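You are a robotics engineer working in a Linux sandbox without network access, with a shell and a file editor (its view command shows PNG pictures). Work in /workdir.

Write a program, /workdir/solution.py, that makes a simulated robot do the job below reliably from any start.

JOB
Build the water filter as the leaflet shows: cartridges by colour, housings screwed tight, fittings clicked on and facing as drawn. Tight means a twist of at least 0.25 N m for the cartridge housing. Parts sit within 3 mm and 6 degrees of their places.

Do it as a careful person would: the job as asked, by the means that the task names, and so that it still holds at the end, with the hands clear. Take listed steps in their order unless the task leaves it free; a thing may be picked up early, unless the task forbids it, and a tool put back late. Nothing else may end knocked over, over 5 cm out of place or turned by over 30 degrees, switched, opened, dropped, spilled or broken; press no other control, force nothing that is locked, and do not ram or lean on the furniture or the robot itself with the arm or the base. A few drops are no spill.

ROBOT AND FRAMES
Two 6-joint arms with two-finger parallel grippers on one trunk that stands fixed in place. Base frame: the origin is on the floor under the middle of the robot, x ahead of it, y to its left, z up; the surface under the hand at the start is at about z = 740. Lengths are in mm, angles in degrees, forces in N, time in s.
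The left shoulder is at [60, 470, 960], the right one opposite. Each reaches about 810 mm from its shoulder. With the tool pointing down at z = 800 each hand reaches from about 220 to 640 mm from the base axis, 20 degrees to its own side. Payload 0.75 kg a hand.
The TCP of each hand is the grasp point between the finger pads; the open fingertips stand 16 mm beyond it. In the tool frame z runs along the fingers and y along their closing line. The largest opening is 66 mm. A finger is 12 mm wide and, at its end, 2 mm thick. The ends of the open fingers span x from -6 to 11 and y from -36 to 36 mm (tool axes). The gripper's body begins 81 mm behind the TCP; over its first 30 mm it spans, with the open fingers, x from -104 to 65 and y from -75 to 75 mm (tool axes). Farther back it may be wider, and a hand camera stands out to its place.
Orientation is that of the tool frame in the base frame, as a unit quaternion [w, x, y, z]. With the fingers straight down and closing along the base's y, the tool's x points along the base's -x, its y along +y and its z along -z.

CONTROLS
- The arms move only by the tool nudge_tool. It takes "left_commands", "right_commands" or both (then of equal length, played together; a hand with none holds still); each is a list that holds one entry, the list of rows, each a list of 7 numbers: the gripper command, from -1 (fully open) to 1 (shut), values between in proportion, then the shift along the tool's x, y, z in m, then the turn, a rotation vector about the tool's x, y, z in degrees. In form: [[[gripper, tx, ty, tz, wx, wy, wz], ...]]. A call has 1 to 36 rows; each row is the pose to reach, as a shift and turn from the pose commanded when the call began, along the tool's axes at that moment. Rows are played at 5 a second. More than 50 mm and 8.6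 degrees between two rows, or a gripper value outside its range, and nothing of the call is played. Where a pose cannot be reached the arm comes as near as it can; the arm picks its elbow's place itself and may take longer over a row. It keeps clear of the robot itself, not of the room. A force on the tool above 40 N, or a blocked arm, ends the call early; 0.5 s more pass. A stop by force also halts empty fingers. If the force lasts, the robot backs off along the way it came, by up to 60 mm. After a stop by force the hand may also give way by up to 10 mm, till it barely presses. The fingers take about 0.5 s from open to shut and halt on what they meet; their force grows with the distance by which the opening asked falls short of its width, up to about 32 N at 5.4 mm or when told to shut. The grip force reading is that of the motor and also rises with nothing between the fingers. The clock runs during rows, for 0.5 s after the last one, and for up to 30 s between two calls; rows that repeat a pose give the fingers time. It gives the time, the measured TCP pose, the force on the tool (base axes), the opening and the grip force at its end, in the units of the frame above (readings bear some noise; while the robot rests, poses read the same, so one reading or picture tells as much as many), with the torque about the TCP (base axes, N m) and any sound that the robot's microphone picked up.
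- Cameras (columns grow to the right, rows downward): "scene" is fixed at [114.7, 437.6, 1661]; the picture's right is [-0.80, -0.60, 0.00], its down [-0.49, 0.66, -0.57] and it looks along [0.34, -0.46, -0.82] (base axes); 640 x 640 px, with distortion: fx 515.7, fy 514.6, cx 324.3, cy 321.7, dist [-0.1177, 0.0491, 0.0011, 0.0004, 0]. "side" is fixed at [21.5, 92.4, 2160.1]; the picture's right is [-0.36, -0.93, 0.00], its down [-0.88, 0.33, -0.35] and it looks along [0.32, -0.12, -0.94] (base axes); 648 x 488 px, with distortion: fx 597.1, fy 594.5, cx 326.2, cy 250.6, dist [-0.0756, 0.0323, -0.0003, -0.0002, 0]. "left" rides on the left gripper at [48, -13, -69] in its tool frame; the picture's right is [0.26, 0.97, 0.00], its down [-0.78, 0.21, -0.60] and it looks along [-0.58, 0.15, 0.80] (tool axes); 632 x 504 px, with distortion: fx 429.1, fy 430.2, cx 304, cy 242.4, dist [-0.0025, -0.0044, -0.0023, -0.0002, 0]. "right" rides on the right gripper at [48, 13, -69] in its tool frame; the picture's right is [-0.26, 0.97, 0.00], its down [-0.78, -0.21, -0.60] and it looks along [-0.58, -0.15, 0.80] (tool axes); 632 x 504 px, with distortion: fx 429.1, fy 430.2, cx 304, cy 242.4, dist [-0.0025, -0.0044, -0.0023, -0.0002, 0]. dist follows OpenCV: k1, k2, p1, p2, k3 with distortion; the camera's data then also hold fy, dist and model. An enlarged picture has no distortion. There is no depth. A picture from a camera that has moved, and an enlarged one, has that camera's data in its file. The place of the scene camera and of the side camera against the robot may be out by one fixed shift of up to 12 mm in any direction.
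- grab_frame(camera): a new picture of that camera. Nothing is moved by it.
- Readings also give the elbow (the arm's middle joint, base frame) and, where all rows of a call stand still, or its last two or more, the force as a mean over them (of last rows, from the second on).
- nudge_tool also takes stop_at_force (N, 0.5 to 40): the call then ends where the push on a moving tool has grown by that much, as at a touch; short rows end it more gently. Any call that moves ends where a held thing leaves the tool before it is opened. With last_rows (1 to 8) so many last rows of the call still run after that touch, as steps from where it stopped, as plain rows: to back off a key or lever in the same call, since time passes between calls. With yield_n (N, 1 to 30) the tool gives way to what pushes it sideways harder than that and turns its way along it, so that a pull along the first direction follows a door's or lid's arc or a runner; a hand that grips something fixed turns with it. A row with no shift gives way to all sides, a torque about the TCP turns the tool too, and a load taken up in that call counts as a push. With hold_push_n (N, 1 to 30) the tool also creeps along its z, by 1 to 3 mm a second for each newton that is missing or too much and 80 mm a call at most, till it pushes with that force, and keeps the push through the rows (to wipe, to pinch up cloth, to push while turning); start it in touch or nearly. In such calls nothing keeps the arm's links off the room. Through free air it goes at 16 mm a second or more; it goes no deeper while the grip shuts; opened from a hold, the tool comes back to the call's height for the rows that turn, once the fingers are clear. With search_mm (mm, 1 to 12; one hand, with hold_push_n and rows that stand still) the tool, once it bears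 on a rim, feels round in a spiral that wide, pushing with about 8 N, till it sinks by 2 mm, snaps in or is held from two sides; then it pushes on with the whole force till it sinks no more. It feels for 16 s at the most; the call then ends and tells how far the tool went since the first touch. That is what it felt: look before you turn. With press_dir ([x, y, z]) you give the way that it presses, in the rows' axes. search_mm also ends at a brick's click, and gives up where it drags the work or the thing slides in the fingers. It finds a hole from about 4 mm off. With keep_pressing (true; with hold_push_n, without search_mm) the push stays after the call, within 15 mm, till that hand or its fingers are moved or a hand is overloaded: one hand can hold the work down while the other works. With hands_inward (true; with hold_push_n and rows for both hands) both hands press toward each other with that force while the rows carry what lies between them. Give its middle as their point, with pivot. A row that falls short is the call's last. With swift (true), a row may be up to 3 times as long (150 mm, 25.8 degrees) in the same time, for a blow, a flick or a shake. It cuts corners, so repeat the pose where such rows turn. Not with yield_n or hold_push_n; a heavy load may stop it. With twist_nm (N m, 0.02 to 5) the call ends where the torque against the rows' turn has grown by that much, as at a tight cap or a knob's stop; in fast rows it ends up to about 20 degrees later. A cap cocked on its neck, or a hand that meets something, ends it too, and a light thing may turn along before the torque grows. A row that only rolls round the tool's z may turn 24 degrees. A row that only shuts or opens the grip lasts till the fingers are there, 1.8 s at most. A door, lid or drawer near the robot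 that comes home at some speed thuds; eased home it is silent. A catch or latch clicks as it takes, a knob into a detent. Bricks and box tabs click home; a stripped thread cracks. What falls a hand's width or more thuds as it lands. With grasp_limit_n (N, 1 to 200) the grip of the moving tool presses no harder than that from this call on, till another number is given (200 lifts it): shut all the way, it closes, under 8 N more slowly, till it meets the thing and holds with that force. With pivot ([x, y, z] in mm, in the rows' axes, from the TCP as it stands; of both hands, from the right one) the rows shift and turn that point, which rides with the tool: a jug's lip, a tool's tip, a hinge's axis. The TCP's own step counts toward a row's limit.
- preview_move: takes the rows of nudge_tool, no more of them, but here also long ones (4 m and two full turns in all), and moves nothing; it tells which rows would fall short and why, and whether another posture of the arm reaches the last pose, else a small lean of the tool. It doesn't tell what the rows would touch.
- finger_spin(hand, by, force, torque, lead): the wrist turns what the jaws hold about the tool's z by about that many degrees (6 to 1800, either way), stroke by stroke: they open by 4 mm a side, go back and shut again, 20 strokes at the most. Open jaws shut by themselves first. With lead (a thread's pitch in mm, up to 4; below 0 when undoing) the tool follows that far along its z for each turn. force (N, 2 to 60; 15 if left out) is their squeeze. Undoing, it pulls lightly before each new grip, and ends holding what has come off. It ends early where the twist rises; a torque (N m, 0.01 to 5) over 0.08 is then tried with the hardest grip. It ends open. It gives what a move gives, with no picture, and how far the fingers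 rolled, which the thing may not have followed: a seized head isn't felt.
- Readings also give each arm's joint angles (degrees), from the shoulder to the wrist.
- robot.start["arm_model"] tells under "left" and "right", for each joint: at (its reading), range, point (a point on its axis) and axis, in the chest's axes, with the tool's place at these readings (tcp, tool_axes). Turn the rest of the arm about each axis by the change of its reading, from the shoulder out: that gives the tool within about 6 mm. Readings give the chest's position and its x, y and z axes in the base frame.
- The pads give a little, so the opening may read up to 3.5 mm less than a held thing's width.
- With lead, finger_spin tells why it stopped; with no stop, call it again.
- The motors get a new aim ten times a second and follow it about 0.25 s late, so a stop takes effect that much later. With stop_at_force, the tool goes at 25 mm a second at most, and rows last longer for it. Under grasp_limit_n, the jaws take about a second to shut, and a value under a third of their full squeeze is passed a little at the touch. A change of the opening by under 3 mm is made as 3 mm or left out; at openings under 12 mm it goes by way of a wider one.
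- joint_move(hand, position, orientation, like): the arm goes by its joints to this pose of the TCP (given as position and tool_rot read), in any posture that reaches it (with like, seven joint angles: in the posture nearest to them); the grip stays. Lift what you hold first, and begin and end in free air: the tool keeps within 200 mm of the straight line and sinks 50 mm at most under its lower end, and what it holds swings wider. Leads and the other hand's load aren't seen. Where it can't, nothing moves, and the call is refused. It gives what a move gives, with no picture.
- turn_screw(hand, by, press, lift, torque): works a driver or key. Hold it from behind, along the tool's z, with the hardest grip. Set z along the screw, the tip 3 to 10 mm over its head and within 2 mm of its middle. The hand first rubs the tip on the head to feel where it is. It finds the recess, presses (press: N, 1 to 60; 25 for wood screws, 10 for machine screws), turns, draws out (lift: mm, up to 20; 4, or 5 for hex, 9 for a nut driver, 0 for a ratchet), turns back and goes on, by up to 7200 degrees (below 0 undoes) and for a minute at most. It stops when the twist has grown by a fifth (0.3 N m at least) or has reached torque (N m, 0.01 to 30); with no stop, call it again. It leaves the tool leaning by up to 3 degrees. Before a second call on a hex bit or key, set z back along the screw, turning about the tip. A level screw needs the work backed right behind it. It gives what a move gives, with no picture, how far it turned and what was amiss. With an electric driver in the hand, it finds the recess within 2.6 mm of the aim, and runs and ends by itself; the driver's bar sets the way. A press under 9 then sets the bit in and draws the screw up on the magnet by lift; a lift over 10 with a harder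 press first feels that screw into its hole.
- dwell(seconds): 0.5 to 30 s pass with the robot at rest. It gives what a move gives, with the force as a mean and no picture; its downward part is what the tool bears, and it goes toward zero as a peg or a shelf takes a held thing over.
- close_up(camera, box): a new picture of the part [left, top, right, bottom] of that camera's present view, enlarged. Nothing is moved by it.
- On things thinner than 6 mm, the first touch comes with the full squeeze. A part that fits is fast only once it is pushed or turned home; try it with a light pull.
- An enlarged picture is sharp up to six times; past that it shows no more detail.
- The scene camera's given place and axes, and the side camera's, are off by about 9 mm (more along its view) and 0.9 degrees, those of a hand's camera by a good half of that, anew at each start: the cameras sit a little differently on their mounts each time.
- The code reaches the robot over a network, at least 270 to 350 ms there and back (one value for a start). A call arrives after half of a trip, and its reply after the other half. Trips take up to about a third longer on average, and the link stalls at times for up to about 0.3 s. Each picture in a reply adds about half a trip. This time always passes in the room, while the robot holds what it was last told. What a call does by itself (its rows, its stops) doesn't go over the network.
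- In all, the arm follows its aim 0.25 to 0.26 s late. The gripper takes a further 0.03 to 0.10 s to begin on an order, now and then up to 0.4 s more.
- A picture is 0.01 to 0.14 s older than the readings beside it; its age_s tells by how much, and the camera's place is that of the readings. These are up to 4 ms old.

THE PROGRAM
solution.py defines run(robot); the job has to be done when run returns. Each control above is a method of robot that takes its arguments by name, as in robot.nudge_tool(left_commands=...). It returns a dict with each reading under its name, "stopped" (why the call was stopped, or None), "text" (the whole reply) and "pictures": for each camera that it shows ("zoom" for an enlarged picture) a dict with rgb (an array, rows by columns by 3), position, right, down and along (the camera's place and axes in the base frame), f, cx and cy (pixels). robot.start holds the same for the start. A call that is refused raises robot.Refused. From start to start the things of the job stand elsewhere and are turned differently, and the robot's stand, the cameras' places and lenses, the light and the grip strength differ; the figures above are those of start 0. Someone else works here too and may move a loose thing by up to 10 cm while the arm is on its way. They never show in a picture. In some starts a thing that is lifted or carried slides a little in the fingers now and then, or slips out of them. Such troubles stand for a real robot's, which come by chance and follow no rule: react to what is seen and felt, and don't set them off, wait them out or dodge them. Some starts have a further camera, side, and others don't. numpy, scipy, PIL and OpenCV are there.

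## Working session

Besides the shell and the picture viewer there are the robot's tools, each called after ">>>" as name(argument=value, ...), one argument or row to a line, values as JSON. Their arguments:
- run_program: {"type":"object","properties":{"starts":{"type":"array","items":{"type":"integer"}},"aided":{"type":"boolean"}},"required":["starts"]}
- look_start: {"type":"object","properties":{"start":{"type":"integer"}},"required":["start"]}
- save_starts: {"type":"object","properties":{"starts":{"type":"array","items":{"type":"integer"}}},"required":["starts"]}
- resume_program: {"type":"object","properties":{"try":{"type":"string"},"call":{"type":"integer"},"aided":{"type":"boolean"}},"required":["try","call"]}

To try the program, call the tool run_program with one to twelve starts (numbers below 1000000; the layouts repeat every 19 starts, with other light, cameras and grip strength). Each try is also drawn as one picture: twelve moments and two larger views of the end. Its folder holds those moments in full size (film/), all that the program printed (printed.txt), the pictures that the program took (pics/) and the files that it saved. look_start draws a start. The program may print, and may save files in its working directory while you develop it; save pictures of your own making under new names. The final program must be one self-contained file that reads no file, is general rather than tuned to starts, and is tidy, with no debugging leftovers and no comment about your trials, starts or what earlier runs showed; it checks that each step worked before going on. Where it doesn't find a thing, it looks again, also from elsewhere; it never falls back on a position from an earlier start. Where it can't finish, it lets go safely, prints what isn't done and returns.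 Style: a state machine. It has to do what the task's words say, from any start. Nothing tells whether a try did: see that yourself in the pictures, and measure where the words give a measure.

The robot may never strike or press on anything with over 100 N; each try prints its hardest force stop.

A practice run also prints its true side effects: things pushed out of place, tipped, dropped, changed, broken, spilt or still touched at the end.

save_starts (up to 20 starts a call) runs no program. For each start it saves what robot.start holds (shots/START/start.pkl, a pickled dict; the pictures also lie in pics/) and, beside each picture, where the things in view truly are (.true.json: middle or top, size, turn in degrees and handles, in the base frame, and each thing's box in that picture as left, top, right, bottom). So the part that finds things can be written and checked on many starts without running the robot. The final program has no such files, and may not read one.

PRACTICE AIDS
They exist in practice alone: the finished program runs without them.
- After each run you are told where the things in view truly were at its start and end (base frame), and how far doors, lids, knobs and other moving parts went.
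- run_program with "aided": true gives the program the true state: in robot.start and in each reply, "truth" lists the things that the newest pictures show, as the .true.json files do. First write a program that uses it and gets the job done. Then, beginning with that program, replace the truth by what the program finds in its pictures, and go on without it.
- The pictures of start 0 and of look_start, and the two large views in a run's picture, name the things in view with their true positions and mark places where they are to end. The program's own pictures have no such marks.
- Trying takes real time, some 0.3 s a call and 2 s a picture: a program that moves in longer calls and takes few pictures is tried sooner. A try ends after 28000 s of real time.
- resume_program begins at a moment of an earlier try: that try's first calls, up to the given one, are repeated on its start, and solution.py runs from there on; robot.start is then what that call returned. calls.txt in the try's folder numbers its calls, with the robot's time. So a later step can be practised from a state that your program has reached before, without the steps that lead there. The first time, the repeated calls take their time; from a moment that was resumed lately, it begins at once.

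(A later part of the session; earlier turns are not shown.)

```bash
cd /workdir && cat src/a_geometry.py src/b_shapes.py src/c_parts.py
```

```text
"""Builds the water filter of the leaflet with two arms.

Lengths are in mm and angles in degrees. A pose is a 4 x 4 matrix.
"""
from functools import lru_cache
from itertools import product

import cv2
import numpy as np
from scipy.optimize import least_squares
from scipy.spatial import ConvexHull
from scipy.spatial.transform import Rotation

TABLE = 740.0
X, Y, Z = np.eye(3)
HANDS = ("left", "right")


# ---------------------------------------------------------------- geometry

def norm(v):
    return np.linalg.norm(v, axis=-1)


def unit(v):
    v = np.asarray(v, float)
    return v / (norm(v)[..., None] + 1e-12)


def dot(a, b):
    return (a * b).sum(-1)


def angle(a, b):
    return np.degrees(np.arccos(np.clip(dot(unit(a), unit(b)), -1, 1)))


def wrap(degrees):
    return (degrees + 180) % 360 - 180


def rot(vector):
    """Rotation matrix of a rotation vector."""
    return Rotation.from_rotvec(np.radians(vector)).as_matrix()


def rot_vector(R):
    return np.degrees(Rotation.from_matrix(R[..., :3, :3]).as_rotvec())


def about(axis, degrees):
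    """Rotation matrices about axis 0, 1 or 2."""
    a = np.radians(degrees)
    i, j = (axis + 1) % 3, (axis + 2) % 3
    R = np.zeros(np.shape(a) + (3, 3))
    R[..., axis, axis] = 1
    R[..., i, i] = R[..., j, j] = np.cos(a)
    R[..., j, i] = np.sin(a)
    R[..., i, j] = -np.sin(a)
    return R


def pose(p=(0, 0, 0), R=np.eye(3)):
    T = np.zeros(np.broadcast_shapes(np.shape(p)[:-1], np.shape(R)[:-2]) + (4, 4))
    T[..., :3, :3], T[..., :3, 3], T[..., 3, 3] = R, p, 1
    return T


def inverse(T):
    R = np.swapaxes(T[..., :3, :3], -1, -2)
    return pose(-(R @ T[..., :3, 3:])[..., 0], R)


def apply(T, points):
    points = np.asarray(points, float)
    if points.ndim == 1:
        return T[..., :3, :3] @ points + T[..., :3, 3]
    return points @ np.swapaxes(T[..., :3, :3], -1, -2) + T[..., None, :3, 3]


def shifted(T, shift):
    return pose(shift) @ T


def moved(T, step, centre):
    """T shifted by step[:3] and turned by step[3:] about a point, in world axes."""
    R = rot(step[3:])
    return pose(centre + step[:3] - R @ centre, R) @ T


def difference(A, B, point=(0, 0, 0)):
    """The shift of a body point and the turn that lead from pose A to pose B."""
    turn = B[..., :3, :3] @ np.swapaxes(A[..., :3, :3], -1, -2)
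    return np.concatenate([apply(B, point) - apply(A, point), rot_vector(turn)], -1)


def align(a, b):
    """The smallest rotation that takes direction a to direction b."""
    axis = np.cross(a, b)
    if norm(axis) < 1e-9:
        axis = np.cross(a, [0.3, 0.5, 0.8])
    return rot(unit(axis) * angle(a, b))


def levelled(T, height):
    """Pose T stood upright at a height."""
    return pose(np.r_[T[:2, 3], height], align(T[:3, 2], Z) @ T[:3, :3])


def heading(v):
    return np.degrees(np.arctan2(v[..., 1], v[..., 0]))


# ---------------------------------------------------------------- kinematics

SHOULDER = {"left": np.array([60.0, 470, 960]), "right": np.array([60.0, -470, 960])}
MIRROR = {"left": np.array([-1, 1, 1, -1, 1, -1]), "right": np.ones(6)}
UPPER_ARM, FOREARM, HAND_LENGTH = np.hypot(300, 60), 300.0, 199.8
ELBOW_SET = np.degrees(np.arctan2(60, 300))
FLANGE = about(1, 90.0)
JOINT_RANGE = np.array([[-115, 115], [-80, 69.3], [30, 165], [-160, 160], [6, 123], [-171, 171]])


def chain(hand, q):
    """Tool pose, elbow, wrist and the six joint axes for joint angles q."""
    q = np.asarray(q, float) * MIRROR[hand]
    waist = about(2, q[..., 0])
    elbow = SHOULDER[hand] + (waist @ about(1, q[..., 1] + ELBOW_SET))[..., 2] * UPPER_ARM
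    forearm = waist @ about(1, q[..., 1] + q[..., 2] - 90)
    wrist = elbow + forearm[..., 0] * FOREARM
    rolled = forearm @ about(0, q[..., 3])
    R = rolled @ about(1, q[..., 4]) @ about(0, q[..., 5]) @ FLANGE
    axes = np.stack([waist[..., 2], waist[..., 1], waist[..., 1],
                     forearm[..., 0], rolled[..., 1], R[..., 2]], -2)
    return pose(wrist + R[..., 2] * HAND_LENGTH, R), elbow, wrist, axes * MIRROR[hand][:, None]


def forward(hand, q):
    return chain(hand, q)[0]


def jacobian(hand, q):
    """Tool shift and turn for each degree of each joint."""
    T, elbow, wrist, axes = chain(hand, q)
    points = np.array([SHOULDER[hand]] * 2 + [elbow] + [wrist] * 3)
    return np.hstack([np.radians(np.cross(axes, T[:3, 3] - points)), axes]).T


def joints_for(hand, T):
    """Elbow-up joint angles for tool poses; NaN where the arm is too short."""
    w = T[..., :3, 3] - T[..., :3, 2] * HAND_LENGTH - SHOULDER[hand]
    span, out = norm(w), norm(w[..., :2])
    cosine = (UPPER_ARM ** 2 + span ** 2 - FOREARM ** 2) / (2 * UPPER_ARM * span)
    upper = np.arctan2(out, w[..., 2]) - np.arccos(np.where(abs(cosine) <= 1, cosine, np.nan))
    pitch = np.degrees(np.arctan2(UPPER_ARM * np.cos(upper) - w[..., 2], out - UPPER_ARM * np.sin(upper)))
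    lift = np.degrees(upper) - ELBOW_SET
    M = about(1, -pitch) @ about(2, -heading(w)) @ T[..., :3, :3] @ FLANGE.T
    wrist = np.degrees([np.arctan2(M[..., 1, 0], -M[..., 2, 0]), np.arccos(np.clip(M[..., 0, 0], -1, 1)),
                        np.arctan2(M[..., 0, 1], M[..., 0, 2])])
    return np.stack([heading(w), lift, pitch + 90 - lift, *wrist], -1) * MIRROR[hand]


def joint_margin(q):
    """How far the joints are from the ends of their working range."""
    margin = np.minimum(q - JOINT_RANGE[:, 0], JOINT_RANGE[:, 1] - q).min(-1)
    return np.nan_to_num(margin, nan=-99.0)


# ---------------------------------------------------------------- colours

# A tint is log(red / green), log(blue / green) and log brightness, all against the wood of the table.
# A colour is a band between two tints: its ends, its half width and its range of brightness.
WOOD = np.array([0.21, -0.33, 4.9])
TINTS = {
    "any": (0, 0, 0, 0.1, 9, -9, 9),
    "pale": (-0.15, 0.16, 0, -0.04, 0.1, -0.7, 9),
    "wood": (-0.07, 0.07, 0.04, -0.09, 0.09, -0.7, 0.5),
    "dark": (0, 0, 0, 0.1, 9, -9, -0.5),
    "red": (0.5, 0.22, 1.6, 0.25, 0.27, -9, 9),
    "green": (-0.48, -0.02, -0.6, -0.5, 0.22, -9, 9),
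    "blue": (-0.38, 0.52, -1.0, 1.0, 0.16, -9, 9),
    "yellow": (-0.12, -0.33, 0.08, -1.3, 0.16, -0.9, 9),
    "brass": (0.0, -0.3, 0.15, -1.0, 0.17, -9, 9),
    "orange": (0.25, -0.35, 0.45, -1.0, 0.17, -9, 9),
    "white": (-0.23, 0.33, -0.15, 0.22, 0.1, 0.1, 9),
    "grey": (-0.23, 0.33, -0.16, 0.25, 0.1, -1.3, 0.25),
    "black": (-0.2, 0.3, 0.0, 0.03, 0.13, -9, -0.5),
    "glass": (-0.2, 0.26, -0.5, 0.6, 0.1, -1.2, 0.3),
    "chrome": (-0.22, 0.32, -0.09, 0.14, 0.08, -1.3, 9),
}
COLOURS = list(TINTS)
BANDS = np.array(list(TINTS.values()), np.float32)


def tint(rgb):
    red, green, blue = np.moveaxis(np.log(rgb + np.float32(6)), -1, 0)
    return np.stack([red - green, blue - green, (red + green + blue) / 3], -1)


def likeness(tints, colour):
    """How well tints match a colour, given by its number: from 0 to 1."""
    u0, v0, u1, v1, width, low, high = np.moveaxis(BANDS[colour], -1, 0)
    u, v, level = tints[..., 0] - u0, tints[..., 1] - v0, tints[..., 2]
    du, dv = u1 - u0, v1 - v0
    t = np.clip((u * du + v * dv) / (du * du + dv * dv), 0, 1)
    off = ((u - t * du) ** 2 + (v - t * dv) ** 2) / width ** 2
    return np.clip(np.minimum(level - low, high - level) * 4 + 0.5, 0, 1) / (1 + off ** 3)


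# ---------------------------------------------------------------- shapes

class Cylinder:
    """A solid or hollow cylinder along the z of its frame."""

    def __init__(self, frame, radius, low, high, bore=0.0):
        self.into = inverse(frame @ pose(Z * (low + high) / 2))
        self.radius, self.half, self.bore = radius, (high - low) / 2, bore
        self.points = self.surface(9.0)

    def distance(self, points):
        p = apply(self.into, points)
        out = np.hypot(p[..., 0], p[..., 1])
        a, b = np.maximum(out - self.radius, self.bore - out if self.bore else -99), abs(p[..., 2]) - self.half
        return np.hypot(np.maximum(a, 0), np.maximum(b, 0)) + np.minimum(np.maximum(a, b), 0)

    def crossing(self, points, eye, grow):
        """At which share of the way from each point to the eye the solid ends; 0 if it is not in the way."""
        p = apply(self.into, points)
        d = apply(self.into, eye) - p + 1e-7
        a, b = dot(d[:, :2], d[:, :2]), dot(p[:, :2], d[:, :2])
        square = b * b - a * (dot(p[:, :2], p[:, :2]) - (self.radius + grow) ** 2)
        root = np.sqrt(np.maximum(square, 0))
        ends = (np.array([[-1], [1]]) * (self.half + grow) - p[:, 2]) / d[:, 2]
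        enter = np.maximum(np.maximum((-b - root) / a, ends.min(0)), 0)
        leave = np.minimum(np.minimum((-b + root) / a, ends.max(0)), 1)
        hit = (square > 0) & (enter < leave)
        if self.bore:
            widest = np.maximum(*(norm(p[:, :2] + d[:, :2] * t[:, None]) for t in (enter, leave)))
            hit &= widest > self.bore - grow
        return leave * hit

    def surface(self, spacing, depth=0.0):
        count = max(6, int(2 * np.pi * self.radius / spacing))
        ring = about(2, np.arange(count) * 360 / count)[..., 0] * (self.radius - depth)
        half = max(self.half - depth / 2, 0)
        points = [ring + Z * z for z in np.linspace(-half, half, int(2 * half / spacing) + 2)]
        if not self.bore:
            points += [ring[::2] * 0.55 + Z * z for z in (-half, half)]
        return apply(inverse(self.into), np.vstack(points))


class Hull:
    """The convex hull of some corners."""

    def __init__(self, corners):
        self.corners = np.array(corners, float)
        self.planes = np.unique(ConvexHull(self.corners).equations.round(5), axis=0)
        self.points = self.surface(9.0)

    @classmethod
    def box(cls, xs, ys, zs):
        return cls([(x, y, z) for x in xs for y in ys for z in zs])

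    def distance(self, points):
        return (points @ self.planes[:, :3].T + self.planes[:, 3]).max(-1)

    def crossing(self, points, eye, grow):
        height = points @ self.planes[:, :3].T + self.planes[:, 3] - grow
        rate = (eye - points) @ self.planes[:, :3].T + 1e-7
        enter = np.where(rate < 0, -height / rate, 0).max(1)
        leave = np.where(rate > 0, -height / rate, 1).min(1)
        return leave * (np.maximum(enter, 0) < np.minimum(leave, 1))

    def surface(self, spacing):
        points = []
        for i, a in enumerate(self.corners):
            for b in self.corners[:i]:
                points.append(np.linspace(a, b, int(norm(a - b) / spacing) + 2))
        points = np.vstack(points)
        points = points[self.distance(points) > -0.5]
        order = np.argsort(norm(points[:, None] - self.corners).min(1), kind="stable")
        first = np.unique(np.floor(points[order] / spacing), axis=0, return_index=True)[1]
        return points[order][first]


class Shape:
    """A rigid thing: edges and coloured marks by which it is seen, and solids that hide and collide."""

    def __init__(self, spacing=3.0, solids=()):
        self.spacing = spacing
        self.solids, self._rims, self._limbs, self._marks = list(solids), [], [], []

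    def _count(self, length, least):
        return max(least, int(length / self.spacing))

    def mark(self, points, colour):
        """Points on or just under the surface that show a colour."""
        self._marks.append(np.c_[points, np.full(len(points), COLOURS.index(colour))])
        return self

    def rim(self, points, along, faces, outward, colour, crease, convex=True):
        """Edge points between two faces; a crease shows even where it is no outline."""
        columns = [points, along, *faces, outward, [COLOURS.index(colour), crease, convex]]
        self._rims.append(np.stack([np.broadcast_to(c, points.shape) for c in columns], 1))

    def limb(self, a, b, radii, colour, least=1, facing=np.zeros(3)):
        """The two outlines of a cone from a to b, where they face the given way."""
        length = norm(b - a)
        count = self._count(length, least)
        t = (np.arange(count)[:, None] + 0.5) / count
        slope = (radii[0] - radii[1]) / np.hypot(length, radii[0] - radii[1])
        for side in (1, -1):
            data = np.hstack([radii[0] + t * (radii[1] - radii[0]), t * 0 + slope, t * 0 + side])
            columns = [a + t * (b - a), unit(b - a), facing, data, [COLOURS.index(colour)] * 3]
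            self._limbs.append(np.stack([np.broadcast_to(c, data.shape) for c in columns], 1))

    def lathe(self, profile, colour, frame=np.eye(4), creases=(), bore=0.0):
        """A turned body; the profile is (radius, height) from below, round the outside, to above."""
        profile = np.array(profile, float)
        steps = np.diff(profile, axis=0)
        normals = unit(np.c_[steps[:, 1], -steps[:, 0]])
        axis = frame[:3, 2]
        for i, (radius, height) in enumerate(profile[1:-1], 1):
            count = self._count(2 * np.pi * round(radius), 14)
            out = about(2, 5 + np.arange(count) * 360 / count)[..., 0] @ frame[:3, :3].T
            faces = [out * n[0] + axis * n[1] for n in normals[i - 1:i + 1]]
            convex = steps[i - 1, 0] * steps[i, 1] > steps[i - 1, 1] * steps[i, 0]
            self.rim(apply(frame, Z * height) + out * radius, np.cross(axis, out), faces,
                     faces[0] + faces[1], colour, i in creases, convex)
        for a, b in zip(profile, profile[1:]):
            if b[1] - a[1] > 1.6:
                self.limb(apply(frame, Z * a[1]), apply(frame, Z * b[1]), (a[0], b[0]), colour)
                self.solids.append(Cylinder(frame, (a[0] + b[0]) / 2, a[1], b[1], bore))
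                self.mark(self.solids[-1].surface(self.spacing * 2, 2.8), colour)
        return self

    def tube(self, path, radius, colour):
        path = np.array(path, float)
        for a, b in zip(path, path[1:]):
            self.limb(a, b, (radius, radius), colour)
            self.solids.append(Cylinder(pose(a, align(Z, b - a)), radius, 0, norm(b - a)))
            self.mark(np.linspace(a, b, int(norm(b - a) / 1.5)), colour)
        return self

    def patch(self, corners, colour):
        """A flat marking, its corners anticlockwise."""
        corners = np.array(corners, float)
        up = unit(np.cross(corners[1] - corners[0], corners[2] - corners[1]))
        for a, b in zip(corners, np.roll(corners, -1, 0)):
            count = self._count(norm(b - a), 3)
            points = a + (np.arange(count)[:, None] + 1) / (count + 1) * (b - a)
            self.rim(points, unit(b - a), (up, up), np.cross(unit(b - a), up), colour, True)
            self.mark(points + 5 * np.cross(up, unit(b - a)), colour)
        return self

    def block(self, xs, ys, zs, colour):
        """A box with the four edges of its top."""
        corners = np.array([(xs[i], ys[j], zs[1]) for i, j in ((0, 0), (1, 0), (1, 1), (0, 1))], float)
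        for a, b in zip(corners, np.roll(corners, -1, 0)):
            out = np.cross(unit(b - a), Z)
            points = np.linspace(a, b, self._count(norm(b - a), 3) + 2)[1:-1]
            self.rim(points, unit(b - a), (Z, out), Z + out, colour, True)
        self.solids.append(Hull.box(xs, ys, zs))
        return self

    def finish(self):
        self.rims = np.concatenate(self._rims or [np.zeros((0, 6, 3))]).transpose(1, 0, 2)
        self.limbs = np.concatenate(self._limbs or [np.zeros((0, 5, 3))]).transpose(1, 0, 2)
        self.marks = np.concatenate(self._marks or [np.zeros((0, 4))])
        self.cloud = np.vstack([solid.points for solid in self.solids])
        self.centre = (self.cloud.min(0) + self.cloud.max(0)) / 2
        self.size = norm(self.cloud - self.centre).max()
        return self

    def distance(self, points):
        return np.min([solid.distance(points) for solid in self.solids], 0)

    def crossing(self, points, eye, grow):
        return np.max([solid.crossing(points, eye, grow) for solid in self.solids], 0)

    def hides(self, points, eye, grow):
        return self.crossing(points, eye, grow) > 0

    def edges(self, eye):
        """All edge samples: place, tangent, outward, colour, and whether the eye sees them."""
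        points, along, first, second, outward, flags = self.rims
        front = [dot(eye - points, face) > 0 for face in (first, second)]
        shown = ((front[0] != front[1]) & (flags[:, 2] > 0)) | (front[0] & front[1] & (flags[:, 1] > 0))
        middle, axis, facing, data, colour = self.limbs
        radius, slope, side = data.T[..., None]
        level = dot(eye - middle, axis)[:, None]
        toward = eye - middle - axis * level
        flat = np.sqrt(1 - slope ** 2)
        cosine = (radius - slope * level / flat) / (norm(toward)[:, None] + 1e-9)
        sine = np.sqrt(np.maximum(1 - cosine ** 2, 0))
        out = unit(toward) * cosine + np.cross(axis, unit(toward)) * sine * side
        points = np.vstack([points, middle + out * radius])
        shown = np.r_[shown, (sine[:, 0] > 0) & (dot(out, facing) >= 0)]
        shown[shown] = ~self.hides(points[shown], eye, -0.4)
        return (points, np.vstack([along, axis * flat - out * slope]),
                np.vstack([outward, out * flat + axis * slope]),
                np.r_[flags[:, 0], colour[:, 0]].astype(int), shown)


# ---------------------------------------------------------------- the kit

DECK = 30.0
STATIONS = {"sediment": -84.0, "carbon": 0.0, "resin": 84.0}
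WRAPS = {"sediment": "pale", "carbon": "black", "resin": "orange"}
INLET, GAUGE_PIN, TAP_PIN, CAP_PIN = (-152, 30), (-152, -30), (152, 30), (152, -30)


def pin(radius, low, high, bevel=0.8):
    return [(0, low), (radius, low), (radius, high - bevel), (radius - bevel, high), (0, high)]


def base_shape():
    shape = Shape(4.0)
    for name, x in STATIONS.items():
        shape.lathe(pin(21.2, 0, 14.6), "grey", pose([x, 0, DECK]))
        shape.lathe(pin(6.27, 14.6, 30.8, 1.2), "grey", pose([x, 0, DECK]))
        shape.patch([(x + a, b, DECK + 0.2) for a, b in ((-20.1, -50), (20.1, -50), (20.1, -35.8), (-20.1, -35.8))],
                    WRAPS[name])
    shape.lathe(pin(6.8, 0, 15.8), "brass", pose([*GAUGE_PIN, DECK]))
    shape.lathe(pin(10.35, 0, 14.8)[:-1] + [(6.15, 14.8), (6.15, 10)], "grey", pose([*INLET, DECK]), [4])
    for place in (TAP_PIN, CAP_PIN):
        shape.lathe(pin(6.8, 0, 23.8), "grey", pose([*place, DECK]))
    for out, half, length in ((X, 179.6, 48), (-X, 179.6, 48), (Y, 57.6, 170), (-Y, 57.6, 170)):
        middle, along = out * (half - 5.3) + Z * (DECK - 5.3), np.cross(Z, out) * length
        shape.limb(middle - along, middle + along, (5.3, 5.3), "white", facing=out + Z * 0.8)
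    shape.mark([(x, y, DECK) for x in range(-170, 171, 20) for y in (-29, 30, 46) if abs(x) < 135 or y > 40], "white")
    shape.solids.append(Hull([(x * (180 - cut), y * (58 - cut), z) for x in (1, -1) for y in (1, -1)
                              for cut, z in ((0.5, 0), (0.5, DECK - 5.5), (5.5, DECK))]))
    return shape.finish()


def cartridge_shape(colour):
    return (Shape().lathe([(6.8, 4), (6.8, 0), (17.4, 0), (18, 0.6), (18, 4.7), (0, 4.7)], "white", creases=[1])
            .lathe([(17.9, 4.7), (17.9, 80.1)], colour)
            .lathe([(0, 80.1), (18, 80.1), (18, 84.2), (17.4, 84.8), (6.8, 84.8), (6.8, 81)], "white", creases=[4])
            .finish())


def housing_shape():
    return (Shape(4.0).lathe([(21.6, 3), (21.6, 0), (26.9, 0), (27.7, 0.8), (27.7, 14), (0, 14)], "blue", creases=[1])
            .lathe([(25.2, 14), (25.2, 91.3)], "glass")
            .lathe([(0, 91.3), (27.5, 91.3), (27.5, 109.2), (16, 112), (0, 113.2)], "blue").finish())


def gauge_shape():
    dial = pose([0, 0, 45], about(0, -90))
    return (Shape(2.5).lathe([(7.3, 3), (7.3, 0), (12.5, 0), (13, 0.5), (13, 17.6), (11.3, 17.6), (6.1, 27.5)],
                             "brass", creases=[1])
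            .lathe([(0, -8), (20.9, -8), (20.9, 6.2), (19, 8.1), (0, 8.1)], "black", dial)
            .lathe([(0, -8.1), (18, -8.1), (19, -8.1)], "white", dial, [1])
            .mark(apply(dial, about(2, np.arange(0, 360, 10))[..., 0] * 14 - Z * 8), "white").finish())


def elbow_shape():
    nozzle = pose([0, 0, 33.8], about(1, -90))
    return (Shape(2.0).lathe([(10.9, 3), (10.9, 0), (15, 0), (15.5, 0.5), (15.5, 37.9), (10.9, 43.9), (0, 43.9)],
                             "grey", creases=[1])
            .lathe([(8, 13), (8, 28), (0, 28)], "grey", nozzle)
            .lathe([(6.8, 28), (6.8, 31.8), (0, 31.8)], "blue", nozzle).finish())


def faucet_shape():
    path = [(0, 32.6), (0, 92), (1.1, 103.1), (4.8, 111.2), (15, 119.5), (25, 123.4), (42.2, 123.8), (54, 122.2),
            (62.3, 114.8), (65.3, 107.6), (65.5, 96.9), (65.5, 83.7)]
    return (Shape().lathe([(7.2, 3), (7.2, 0), (15.5, 0), (16, 0.5), (16, 28.1), (5.4, 32.6)], "chrome", creases=[1])
            .tube([(x, 0, z) for x, z in path], 5.4, "chrome")
            .lathe([(5.4, -1), (5.4, 0), (0, 0)], "chrome", pose([65.5, 0, 83.7], about(0, 180))).finish())


def leaflet_shape():
    card = [(0, 210, 0), (0, -210, 0), (150, -210, 268), (150, 210, 268)]
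    shape = Shape(12.0).patch(card, "white")
    shape.solids.append(Hull(card + [(193, y, 0) for y in (210, -210)]))
    return shape.finish()


def rack_shape():
    shape = Shape(5.0).block((-70, 70), (-105, 105), (0, 16), "any")
    for y in (-75, -25, 25, 75):
        shape.lathe([(9, 16.1), (6.7, 16.1), (6.7, 14)], "any", pose([-45, y, 0]), [1])
        shape.mark([(-45, y, 16)], "dark")
    for y in (-68, 0, 68):
        shape.mark(about(2, np.arange(0, 360, 45))[..., 0] * 25 + [22.5, y, 27], "red")
    shape.solids.append(Hull.box((12, 33), (-102, 102), (16, 24)))
    return shape.finish()


SHAPES = {
    "leaflet": leaflet_shape(),
    "rack": rack_shape(),
    "base": base_shape(),
    **{name: cartridge_shape(colour) for name, colour in WRAPS.items()},
    "housing": housing_shape(),
    "gauge": gauge_shape(),
    "elbow": elbow_shape(),
    "faucet": faucet_shape(),
    "seal": Shape().lathe([(21.9, 1), (21.9, 0), (27.7, 0), (27.7, 4.6), (21.9, 4.6), (21.9, 0), (23, 0)],
                          "red", bore=21.9).finish(),
    "plug": Shape(2.0).lathe([(0, 0), (5.6, 0), (6.2, 0.6), (6.2, 9.8), (11.4, 9.8), (11.4, 18.9), (10.4, 19.9),
                              (0, 19.9)], "green").finish(),
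    "strainer": Shape(2.0).lathe([(0, 0), (5.2, 0), (5.8, 0.6), (5.8, 13.3)], "any")
    .lathe([(0, 13.3), (9.8, 13.3), (9.8, 21.4), (9.3, 21.9), (4.8, 21.9), (4.8, 17)], "yellow", creases=[4]).finish(),
    "cap": Shape(2.5).lathe([(7.3, 3), (7.3, 0), (14.5, 0), (14.5, 21.3), (11, 24.8), (0, 24.8)],
                            "blue", creases=[1]).finish(),
    "collar": Shape(2.5).lathe([(7.3, 4), (7.3, 0), (17.8, 0), (17.8, 9), (7.3, 9), (7.3, 5)],
                               "chrome", creases=[1, 2, 3, 4], bore=7.3).finish(),
    "stand": Shape().lathe([(0, 0), (35, 0), (35, 10.4), (6.7, 10.4), (6.7, 24.7), (0, 24.7)],
                           "chrome", creases=[2]).finish(),
}

ROUND = {*STATIONS, "housing", "seal", "plug", "strainer", "cap", "collar", "stand"}
COUNTS = {"seal": 3, "plug": 3, "housing": 3, "collar": 2}


def resting(kind, tilt=0.0, roll=0.0, height=0.0):
    """The pose, over the origin, of a thing that rests tipped so far on a top of that height."""
    T = pose(R=about(1, tilt) @ about(2, roll))
    low = apply(T, SHAPES[kind].cloud)[:, 2].min()
    return shifted(T, np.r_[-apply(T, SHAPES[kind].centre)[:2], height - low])


# The ways in which a thing can rest: upright first, then as (tilt, roll).
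TIPPED = {
    **{name: [(90, 0)] for name in STATIONS},
    "housing": [(90, 0), (180, 0)],
    "plug": [(62, 0), (180, 0)],
    "strainer": [(72, 0), (180, 0)],
    "cap": [(90, 0), (180, 0)],
    "gauge": [(96.2, 90), (96.2, -90)],
    "elbow": [(90, 105.8), (90, -105.8), (180, 0)],
    "faucet": [(95.9, 90), (95.9, -90)],
}
RESTS = {kind: [resting(kind, *way) for way in [(0, 0), *TIPPED.get(kind, [])]] for kind in SHAPES}

OPEN = 66.0
TIP = np.array([3.0, 0, 16])
FINGER = np.array([(x, y, z) for z, xs, ys in (
    (16.3, (-1, 8), (0, 2)), (-30, (-17, 21), (4,)), (-30, (-9, 13), (25,)), (-47, (-24, 28), (5.5,)),
    (-47, (-20, 24), (28.5,)), (-73, (-24, 28), (8, 28.5))) for x in xs for y in ys])


@lru_cache(None)
def fingers_shape(width):
    return Shape(solids=[Hull((FINGER + Y * width / 2) * [1, sign, 1]) for sign in (1, -1)]).finish()


@lru_cache(None)
def hand_shape(hand, width):
    side = 13 if hand == "right" else -13
    return Shape(solids=fingers_shape(width).solids + [
        Hull.box((-25, 24), (-76, 76), (-100, -73)),
        Hull([(x, side + y, z) for x, z in ((56, -66), (38, -79), (68, -83), (51, -96)) for y in (-13, 13)]),
        Hull.box((-40, 55), (-24, 24), (-135, -95)),
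        Hull.box((-104, -40), (-26, 26), (-140, -95)),
        Cylinder(np.eye(4), 38, -220, -135)]).finish()
```

```bash
cd /workdir && cat src/d_vision.py src/e_search.py
```

```text
# ---------------------------------------------------------------- vision

class View:
    """A picture with the pose of its camera."""

    def __init__(self, picture):
        self.rgb = np.ascontiguousarray(picture["rgb"], np.uint8)
        self.size = np.array(self.rgb.shape[1::-1])
        self.focal = np.array([picture["f"], picture.get("fy", picture["f"])], float)
        self.middle = np.array([picture["cx"], picture["cy"]], float)
        self.lens = np.array(picture.get("dist", np.zeros(5)), float)
        u, _, v = np.linalg.svd(np.array([picture["right"], picture["down"], picture["along"]]).T)
        self.given = pose(picture["position"], u @ v)
        self.pose = self.given
        self.screens = []
        tints = tint(self.rgb[::8, ::8]).reshape(-1, 3)
        self.wood = WOOD
        for width in (0.14, 0.08, 0.08):
            near = (norm(tints[:, :2] - self.wood[:2]) < width) & (tints[:, 2] > 4)
            self.wood = np.median(tints[near], 0) if near.mean() > 0.05 else self.wood
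        self.wood = self.wood.astype(np.float32)

    @property
    def eye(self):
        return self.pose[:3, 3]

    def pixels(self, points):
        q = (points - self.eye) @ self.pose[:3, :3]
        x = q[..., :2] / np.maximum(q[..., 2:], 1e-2)
        if self.lens.any():
            k1, k2, p1, p2, k3 = self.lens
            r, a, b = np.minimum(dot(x, x), 2), x[..., 0], x[..., 1]
            x = x * (1 + r * (k1 + r * (k2 + r * k3)))[..., None] + np.stack(
                [2 * p1 * a * b + p2 * (r + 2 * a * a), p1 * (r + 2 * b * b) + 2 * p2 * a * b], -1)
        return x * self.focal + self.middle

    def rays(self, pixels):
        x = (np.asarray(pixels, float) - self.middle) / self.focal
        x = cv2.undistortPoints(x.reshape(-1, 1, 2), np.eye(3), self.lens)[:, 0]
        return np.c_[x, np.ones(len(x))] @ self.pose[:3, :3].T

    def on_level(self, pixels, height):
        rays = self.rays(pixels)
        return self.eye + rays * (height - self.eye[2]) / np.minimum(rays[:, 2:], -1e-3)

    def scale(self, point):
        """Pixels for each mm at a point."""
        return self.focal[0] / max((point - self.eye) @ self.pose[:3, 2], 10)

    def inside(self, pixels, border=4):
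        return ((pixels >= border) & (pixels < self.size - 1 - border)).all(-1)

    def hidden(self, points, others, grow=1.0):
        """Which points lie behind the other things, given as (shape, pose)."""
        hidden = np.zeros(len(points), bool)
        rays = unit(points - self.eye)
        for shape, T in [*others, *self.screens]:
            centre = apply(T, shape.centre) - self.eye
            near = ~hidden & (norm(np.cross(rays, centre)) < shape.size + 3)
            if near.any():
                into = inverse(T)
                start = points[near] - rays[near] * (grow + 1.5)
                hidden[near] = shape.hides(apply(into, start), apply(into, self.eye), grow)
        return hidden

    def sample(self, pixels):
        pixels = pixels.astype(np.float32)
        return cv2.remap(self.rgb, pixels[..., 0], pixels[..., 1], cv2.INTER_LINEAR,
                         borderMode=cv2.BORDER_REPLICATE).astype(np.float32)

    def likeness(self, rgb, colour):
        return likeness(tint(rgb) - self.wood, colour)


class Outline:
    """The edge samples of a shape at a pose that a view should show."""

    def __init__(self, view, shape, T, others=()):
        points, along, outward, colours, shown = shape.edges(apply(inverse(T), view.eye))
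        index = np.flatnonzero(shown)
        self.whole = max(len(index), 1)
        points = apply(T, points[index])
        pixels = view.pixels(points)
        keep = view.inside(pixels)
        keep[keep] = ~view.hidden(points[keep], others)
        self.index = index[keep]
        self.points, self.pixels, self.colours = points[keep], pixels[keep], colours[self.index]
        along, outward = (view.pixels(self.points + 0.05 * v[self.index] @ T[:3, :3].T) - self.pixels
                          for v in (along, outward))
        normals = unit(np.c_[along[:, 1], -along[:, 0]])
        self.normals = normals * np.where(dot(outward, normals) < 0, -1, 1)[:, None]
        self.view = view

    def __len__(self):
        return len(self.index)

    def measure(self, reach, depth):
        """Offset along each normal to the likeliest edge within reach, its contrast, and how well
        the colour fits at that depth within it."""
        steps = np.arange(-reach - depth, reach + 3, dtype=float)
        line = self.pixels[:, None] + self.normals[:, None] * steps[:, None]
        along = self.normals[:, None, ::-1] * [1.5, -1.5]
        profile = sum(self.view.sample(line + k * along) for k in (-1, 0, 1)) / 3
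        colour = self.view.likeness(profile[:, :2 * reach + 1], self.colours[:, None])
        profile, steps = profile[:, depth - 2:], steps[depth:-2]
        slope = norm(profile[:, 2:] - profile[:, :-2]) * 160 / (profile[:, 1:-1].mean(2) + 40)
        before, here, after = slope[:, :-2], slope[:, 1:-1], slope[:, 2:]
        peaks = here * (here >= after) * (here > before)
        best = (np.sqrt(np.minimum(peaks, 60)) * (0.4 + colour) * np.exp(-(steps / reach) ** 2)).argmax(1)
        pick = np.arange(len(best)), best
        bend = np.minimum(before[pick] - 2 * here[pick] + after[pick], -1e-6)
        return steps[best] + np.clip((before[pick] - after[pick]) / (2 * bend), -1, 1), peaks[pick], colour[pick]

    def gradient(self, centre):
        """Pixels along each normal for each mm and degree that the shape moves."""
        base = self.pixels
        shift = np.stack([dot(self.view.pixels(self.points + 0.01 * e) - base, self.normals) / 0.01
                          for e in np.eye(3)], 1)
        return np.hstack([shift, np.radians(np.cross(self.points - centre, shift))])


class Fit:
    """A fitted pose, the share of edges that agree with it, and its information matrix."""

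    def __init__(self, T, quality=0.0, seen=0.0, information=np.zeros((6, 6))):
        self.pose, self.quality, self.seen, self.information = T, quality, seen, information


def fit_pose(views, shape, T, stiffness, others=(), reach=4.0, anchor=None, rounds=8):
    """Moves a shape onto the edges in the views; stiffness ties it to the anchor pose."""
    anchor = T if anchor is None else anchor
    stiffness = np.diag(stiffness) if np.ndim(stiffness) == 1 else stiffness
    fit = Fit(T)
    for share in np.minimum(np.geomspace(1.4, 0.15, rounds), 1):
        centre = apply(T, shape.centre)
        rows, whole = [], 0
        for view in views:
            outline = Outline(view, shape, T, others)
            whole += outline.whole
            if len(outline):
                scale = view.scale(centre)
                span = int(np.clip(reach * share * scale, 3, 30))
                fine = max(1.0, 0.3 * scale)
                tolerances = np.tile([max(span / 4, 0.8 * fine), fine], (len(outline), 1))
                rows.append(np.c_[outline.gradient(centre), *outline.measure(span, int(2.5 + 0.6 * scale)), tolerances])
        if sum(map(len, rows)) < 10:
            return Fit(T)
        rows = np.vstack(rows)
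        J, (offset, contrast, colour, spread, fine) = rows[:, :6], rows[:, 6:].T
        pull = stiffness @ difference(T, anchor, shape.centre)
        step = np.zeros(6)
        for _ in range(4):
            weight = np.minimum(contrast / 20, 1) * (0.3 + 0.7 * colour) / 4 / (spread ** 2 + (offset - J @ step) ** 2)
            information = J.T @ (J * weight[:, None])
            step = np.linalg.solve(information + stiffness + 1e-3 * np.eye(6), J.T @ (weight * offset) + pull)
        T = moved(T, step, centre)
        agree = (abs(offset - J @ step) < 1.2 * fine) & (contrast > 6)
        fit = Fit(T, (agree * (0.4 + 0.6 * colour)).mean(), len(rows) / whole, information)
    return fit


class Evidence:
    """Maps of a shrunk view of where it has edges of each direction."""

    def __init__(self, view, zoom):
        self.view, self.zoom = view, zoom
        image = cv2.resize(view.rgb.astype(np.float32), None, fx=self.zoom, fy=self.zoom, interpolation=cv2.INTER_AREA)
        image = cv2.GaussianBlur(image, (0, 0), 0.6)
        self.height, self.width = image.shape[:2]
        gx, gy = (cv2.Sobel(image, cv2.CV_32F, *order) / 4 for order in ((1, 0), (0, 1)))
        xx, xy, yy = dot(gx, gx), dot(gx, gy), dot(gy, gy)
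        strength = np.minimum(np.sqrt(xx + yy) * 160 / (image.mean(2) + 40) / 30, 1)
        direction = np.arctan2(2 * xy, xx - yy)
        disc = cv2.getStructuringElement(cv2.MORPH_ELLIPSE, (5, 5))
        maps = [strength * np.maximum(np.cos(direction - k * np.pi / 6), 0) ** 3 for k in range(12)]
        self.edges = np.stack([cv2.dilate(np.uint8(m * 255), disc) for m in maps])

    def scores(self, shape, T, shifts, others=()):
        """How well the shape fits at pose T after each of the level shifts."""
        outline = Outline(self.view, shape, T, others)
        if len(outline) < 12:
            return np.zeros(len(shifts))
        pick = np.unique(np.linspace(0, len(outline) - 1, 90).astype(int))
        pixels, normals = outline.pixels[pick], outline.normals[pick]
        rates = np.stack([self.view.pixels(outline.points[pick] + e) - pixels for e in (X, Y)])
        at = ((pixels + np.tensordot(shifts, rates, 1) + 0.5) * self.zoom).astype(int)
        column, row = np.clip(at[..., 0], 0, self.width - 1), np.clip(at[..., 1], 0, self.height - 1)
        direction = np.round(heading(normals) / 15).astype(int) % 12
        return self.edges[direction, row, column].mean(1) / 255 * np.sqrt(len(outline) / outline.whole)


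evidence = lru_cache(24)(Evidence)


def grid(reach, spacing):
    steps = np.arange(-round(reach / spacing), round(reach / spacing) + 1) * spacing
    return np.stack(np.meshgrid(steps, steps), -1).reshape(-1, 2).astype(float)


def turned(T, degrees, point=(0, 0, 0)):
    """Pose T turned about the vertical through a point of its body."""
    return moved(T, np.r_[0, 0, 0, 0, 0, degrees], apply(T, point))


def search(views, shape, T, reach, turns=(0,), others=(), count=3):
    """The likeliest poses of a shape, shifted level and turned from T, best first."""
    scales = [view.scale(apply(T, shape.centre)) for view in views]
    maps = [evidence(view, 0.7 ** max(0, round(np.log(1.1 / scale) / np.log(0.7)))) for view, scale in zip(views, scales)]
    shifts = grid(reach, 2.5)
    poses = [turned(T, degrees, shape.centre) for degrees in turns]
    scores = np.array([sum(m.scores(shape, P, shifts, others) for m in maps) for P in poses])
    found = []
    for _ in range(count):
        turn, shift = np.unravel_index(scores.argmax(), scores.shape)
        found.append((scores[turn, shift], shifted(poses[turn], np.r_[shifts[shift], 0])))
        scores[:, norm(shifts - shifts[shift]) < 8] = -1
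    return found


CELL = 4.0
CORNER = np.array([160.0, -840.0])
PLACES = np.moveaxis(np.indices((190, 420)), 0, -1) * CELL + CORNER


def cells(points, split=1):
    """Indices into maps over the table, whose cells may be split."""
    return tuple(np.clip(((points[..., i] - CORNER[i]) * (split / CELL) + 0.5).astype(int), 0, PLACES.shape[i] * split - 1)
                 for i in (0, 1))


class Overhead:
    """Maps over the table of the colours that some views show at each height."""

    def __init__(self, views):
        self.views, self.tints, self.masks, self.weights, self.shown, self.maps = views, [], [], [], {}, {}
        for view in views:
            small = cv2.resize(view.rgb, None, fx=0.5, fy=0.5, interpolation=cv2.INTER_AREA)
            self.tints.append(tint(small) - view.wood)
            self.masks.append(np.full(small.shape[:2], 255, np.uint8))
            for shape, T in view.screens:
                self.blank(view, self.masks[-1], shape, T)
            rays = np.dstack([PLACES, np.full(PLACES.shape[:2], TABLE + 20)]) - view.eye
            ahead = dot(unit(rays), view.pose[:3, 2]) > 0.2
            self.weights.append(np.float32(ahead * np.minimum(-rays[..., 2] / norm(rays) / 0.8, 1) ** 3 / 255))

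    @staticmethod
    def blank(view, mask, shape, T):
        for solid in shape.solids:
            points = apply(T, solid.points)
            points = points[(points - view.eye) @ view.pose[:3, 2] > 5]
            if len(points):
                outline = cv2.convexHull(np.clip(view.pixels(points) / 2, -9999, 9999).astype(np.int32))
                cv2.fillConvexPoly(mask, outline, 0)
                cv2.polylines(mask, [outline], True, 0, 3)

    def explain(self, shape, T):
        """Leaves out the pixels of a thing that is known."""
        self.maps.clear()
        for view, mask in zip(self.views, self.masks):
            self.blank(view, mask, shape, T)

    def level(self, colour, height):
        """The share of the views that show the colour at each place of a level."""
        if colour not in self.shown:
            self.shown[colour] = [(likeness(tints, colour) * 255).astype(np.uint8) for tints in self.tints]
        if (colour, height) not in self.maps:
            votes, count = 0.0, 0.25
            for view, shown, mask, weight in zip(self.views, self.shown[colour], self.masks, self.weights):
                (fx, fy), (cx, cy) = view.focal / 2, view.middle / 2 - 0.25
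                axes = np.c_[Y * CELL, X * CELL, np.r_[CORNER, height] - view.eye]
                warp = np.array([[fx, 0, cx], [0, fy, cy], [0, 0, 1]]) @ view.pose[:3, :3].T @ axes
                shown, mask = (cv2.warpPerspective(image, warp, weight.shape[::-1], flags=cv2.WARP_INVERSE_MAP | 1)
                               for image in (shown & mask, mask))
                votes, count = votes + shown * weight, count + mask * weight
            self.maps[colour, height] = votes / count
        return self.maps[colour, height]

    def table(self, on_it):
        """How far each place lies within the table top that bears a given point."""
        wood = np.uint8(self.level(COLOURS.index("wood"), TABLE) > 0.72)
        wood = cv2.morphologyEx(wood, cv2.MORPH_OPEN, np.ones((5, 5)))
        _, labels = cv2.connectedComponents(wood)
        near = labels[(norm(PLACES - on_it[:2]) < 420) & (labels > 0)]
        top = np.isin(labels, near).astype(np.uint8)
        cv2.fillConvexPoly(top, cv2.convexHull(cv2.findNonZero(top)), 1)
        return cv2.distanceTransform(np.pad(top, 1), cv2.DIST_L2, 5)[1:-1, 1:-1] * CELL

    def candidates(self, kind, rest, count, free=True, floor=TABLE):
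        """The likeliest poses of a thing that rests in a given way, as (score, pose)."""
        points, colours, weights = probes(kind, rest)
        plain = kind in ROUND and abs(RESTS[kind][rest][2, 2]) > 0.99
        yaws = np.arange(0, 360, 360 if plain else np.clip(350 // SHAPES[kind].size, 3, 15))
        size, pad = PLACES.shape[:2], int(norm(points[:, :2]).max() / CELL) + 2
        keys = list(zip(colours, (np.round((points[:, 2] + floor - TABLE) / 8) * 8 + TABLE)))
        levels = {key: np.pad(self.level(*key), pad) for key in set(keys)}
        scores = np.zeros((len(yaws), *size), np.float32)
        for score, yaw in zip(scores, yaws):
            offsets = np.round(points @ about(2, yaw).T / CELL).astype(int) + pad
            for (i, j, _), key, weight in zip(offsets, keys, weights):
                score += levels[key][i:i + size[0], j:j + size[1]] * weight
        scores *= free
        found, reach = [], int(min(0.6 * SHAPES[kind].size, 40) / CELL) + 1
        for _ in range(count):
            turn, i, j = np.unravel_index(scores.argmax(), scores.shape)
            found.append((scores[turn, i, j],
                          pose(np.r_[PLACES[i, j], floor], about(2, yaws[turn])) @ RESTS[kind][rest]))
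            scores[abs(wrap(yaws - yaws[turn])) < 70, max(i - reach, 0):i + reach, max(j - reach, 0):j + reach] = 0
        return found


@lru_cache(None)
def probes(kind, rest):
    """Points on a resting thing that should show their colour, and beside it that should not."""
    shape, T = SHAPES[kind], RESTS[kind][rest]
    chance = np.random.default_rng(0)
    marks = shape.marks[shape.marks[:, 3] > COLOURS.index("wood")]
    marks = marks[~shape.hides(marks[:, :3], apply(inverse(T), Z * 1e4), -3.5)]
    shares = {colour: np.sqrt((marks[:, 3] == colour).sum()) for colour in set(marks[:, 3])}
    rows = []
    for colour, share in shares.items():
        share /= sum(shares.values())
        points = apply(T, chance.permutation(marks[marks[:, 3] == colour, :3])[:int(3 + 30 * share)])
        rows += [(*point, colour, share / len(points)) for point in points]
    rows = np.array(rows)
    beside = np.repeat(rows, 24, 0)
    beside[:, :3] += about(2, chance.uniform(0, 360, len(beside)))[..., 0] * chance.uniform(8, 30, (len(beside), 1))
    column = np.stack([np.c_[beside[:, :2], np.full(len(beside), z)] for z in np.linspace(0, rows[:, 2].max(), 12)])
    gap = shape.distance(apply(inverse(T), column)).min(0)
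    beside = chance.permutation(beside[(gap > 5) & (gap < 14)])[:24]
    beside[:, 4] = -0.8 / max(len(beside), 1)
    rows = np.vstack([rows, beside])
    return rows[:, :3], rows[:, 3].astype(int), rows[:, 4].astype(np.float32)
```

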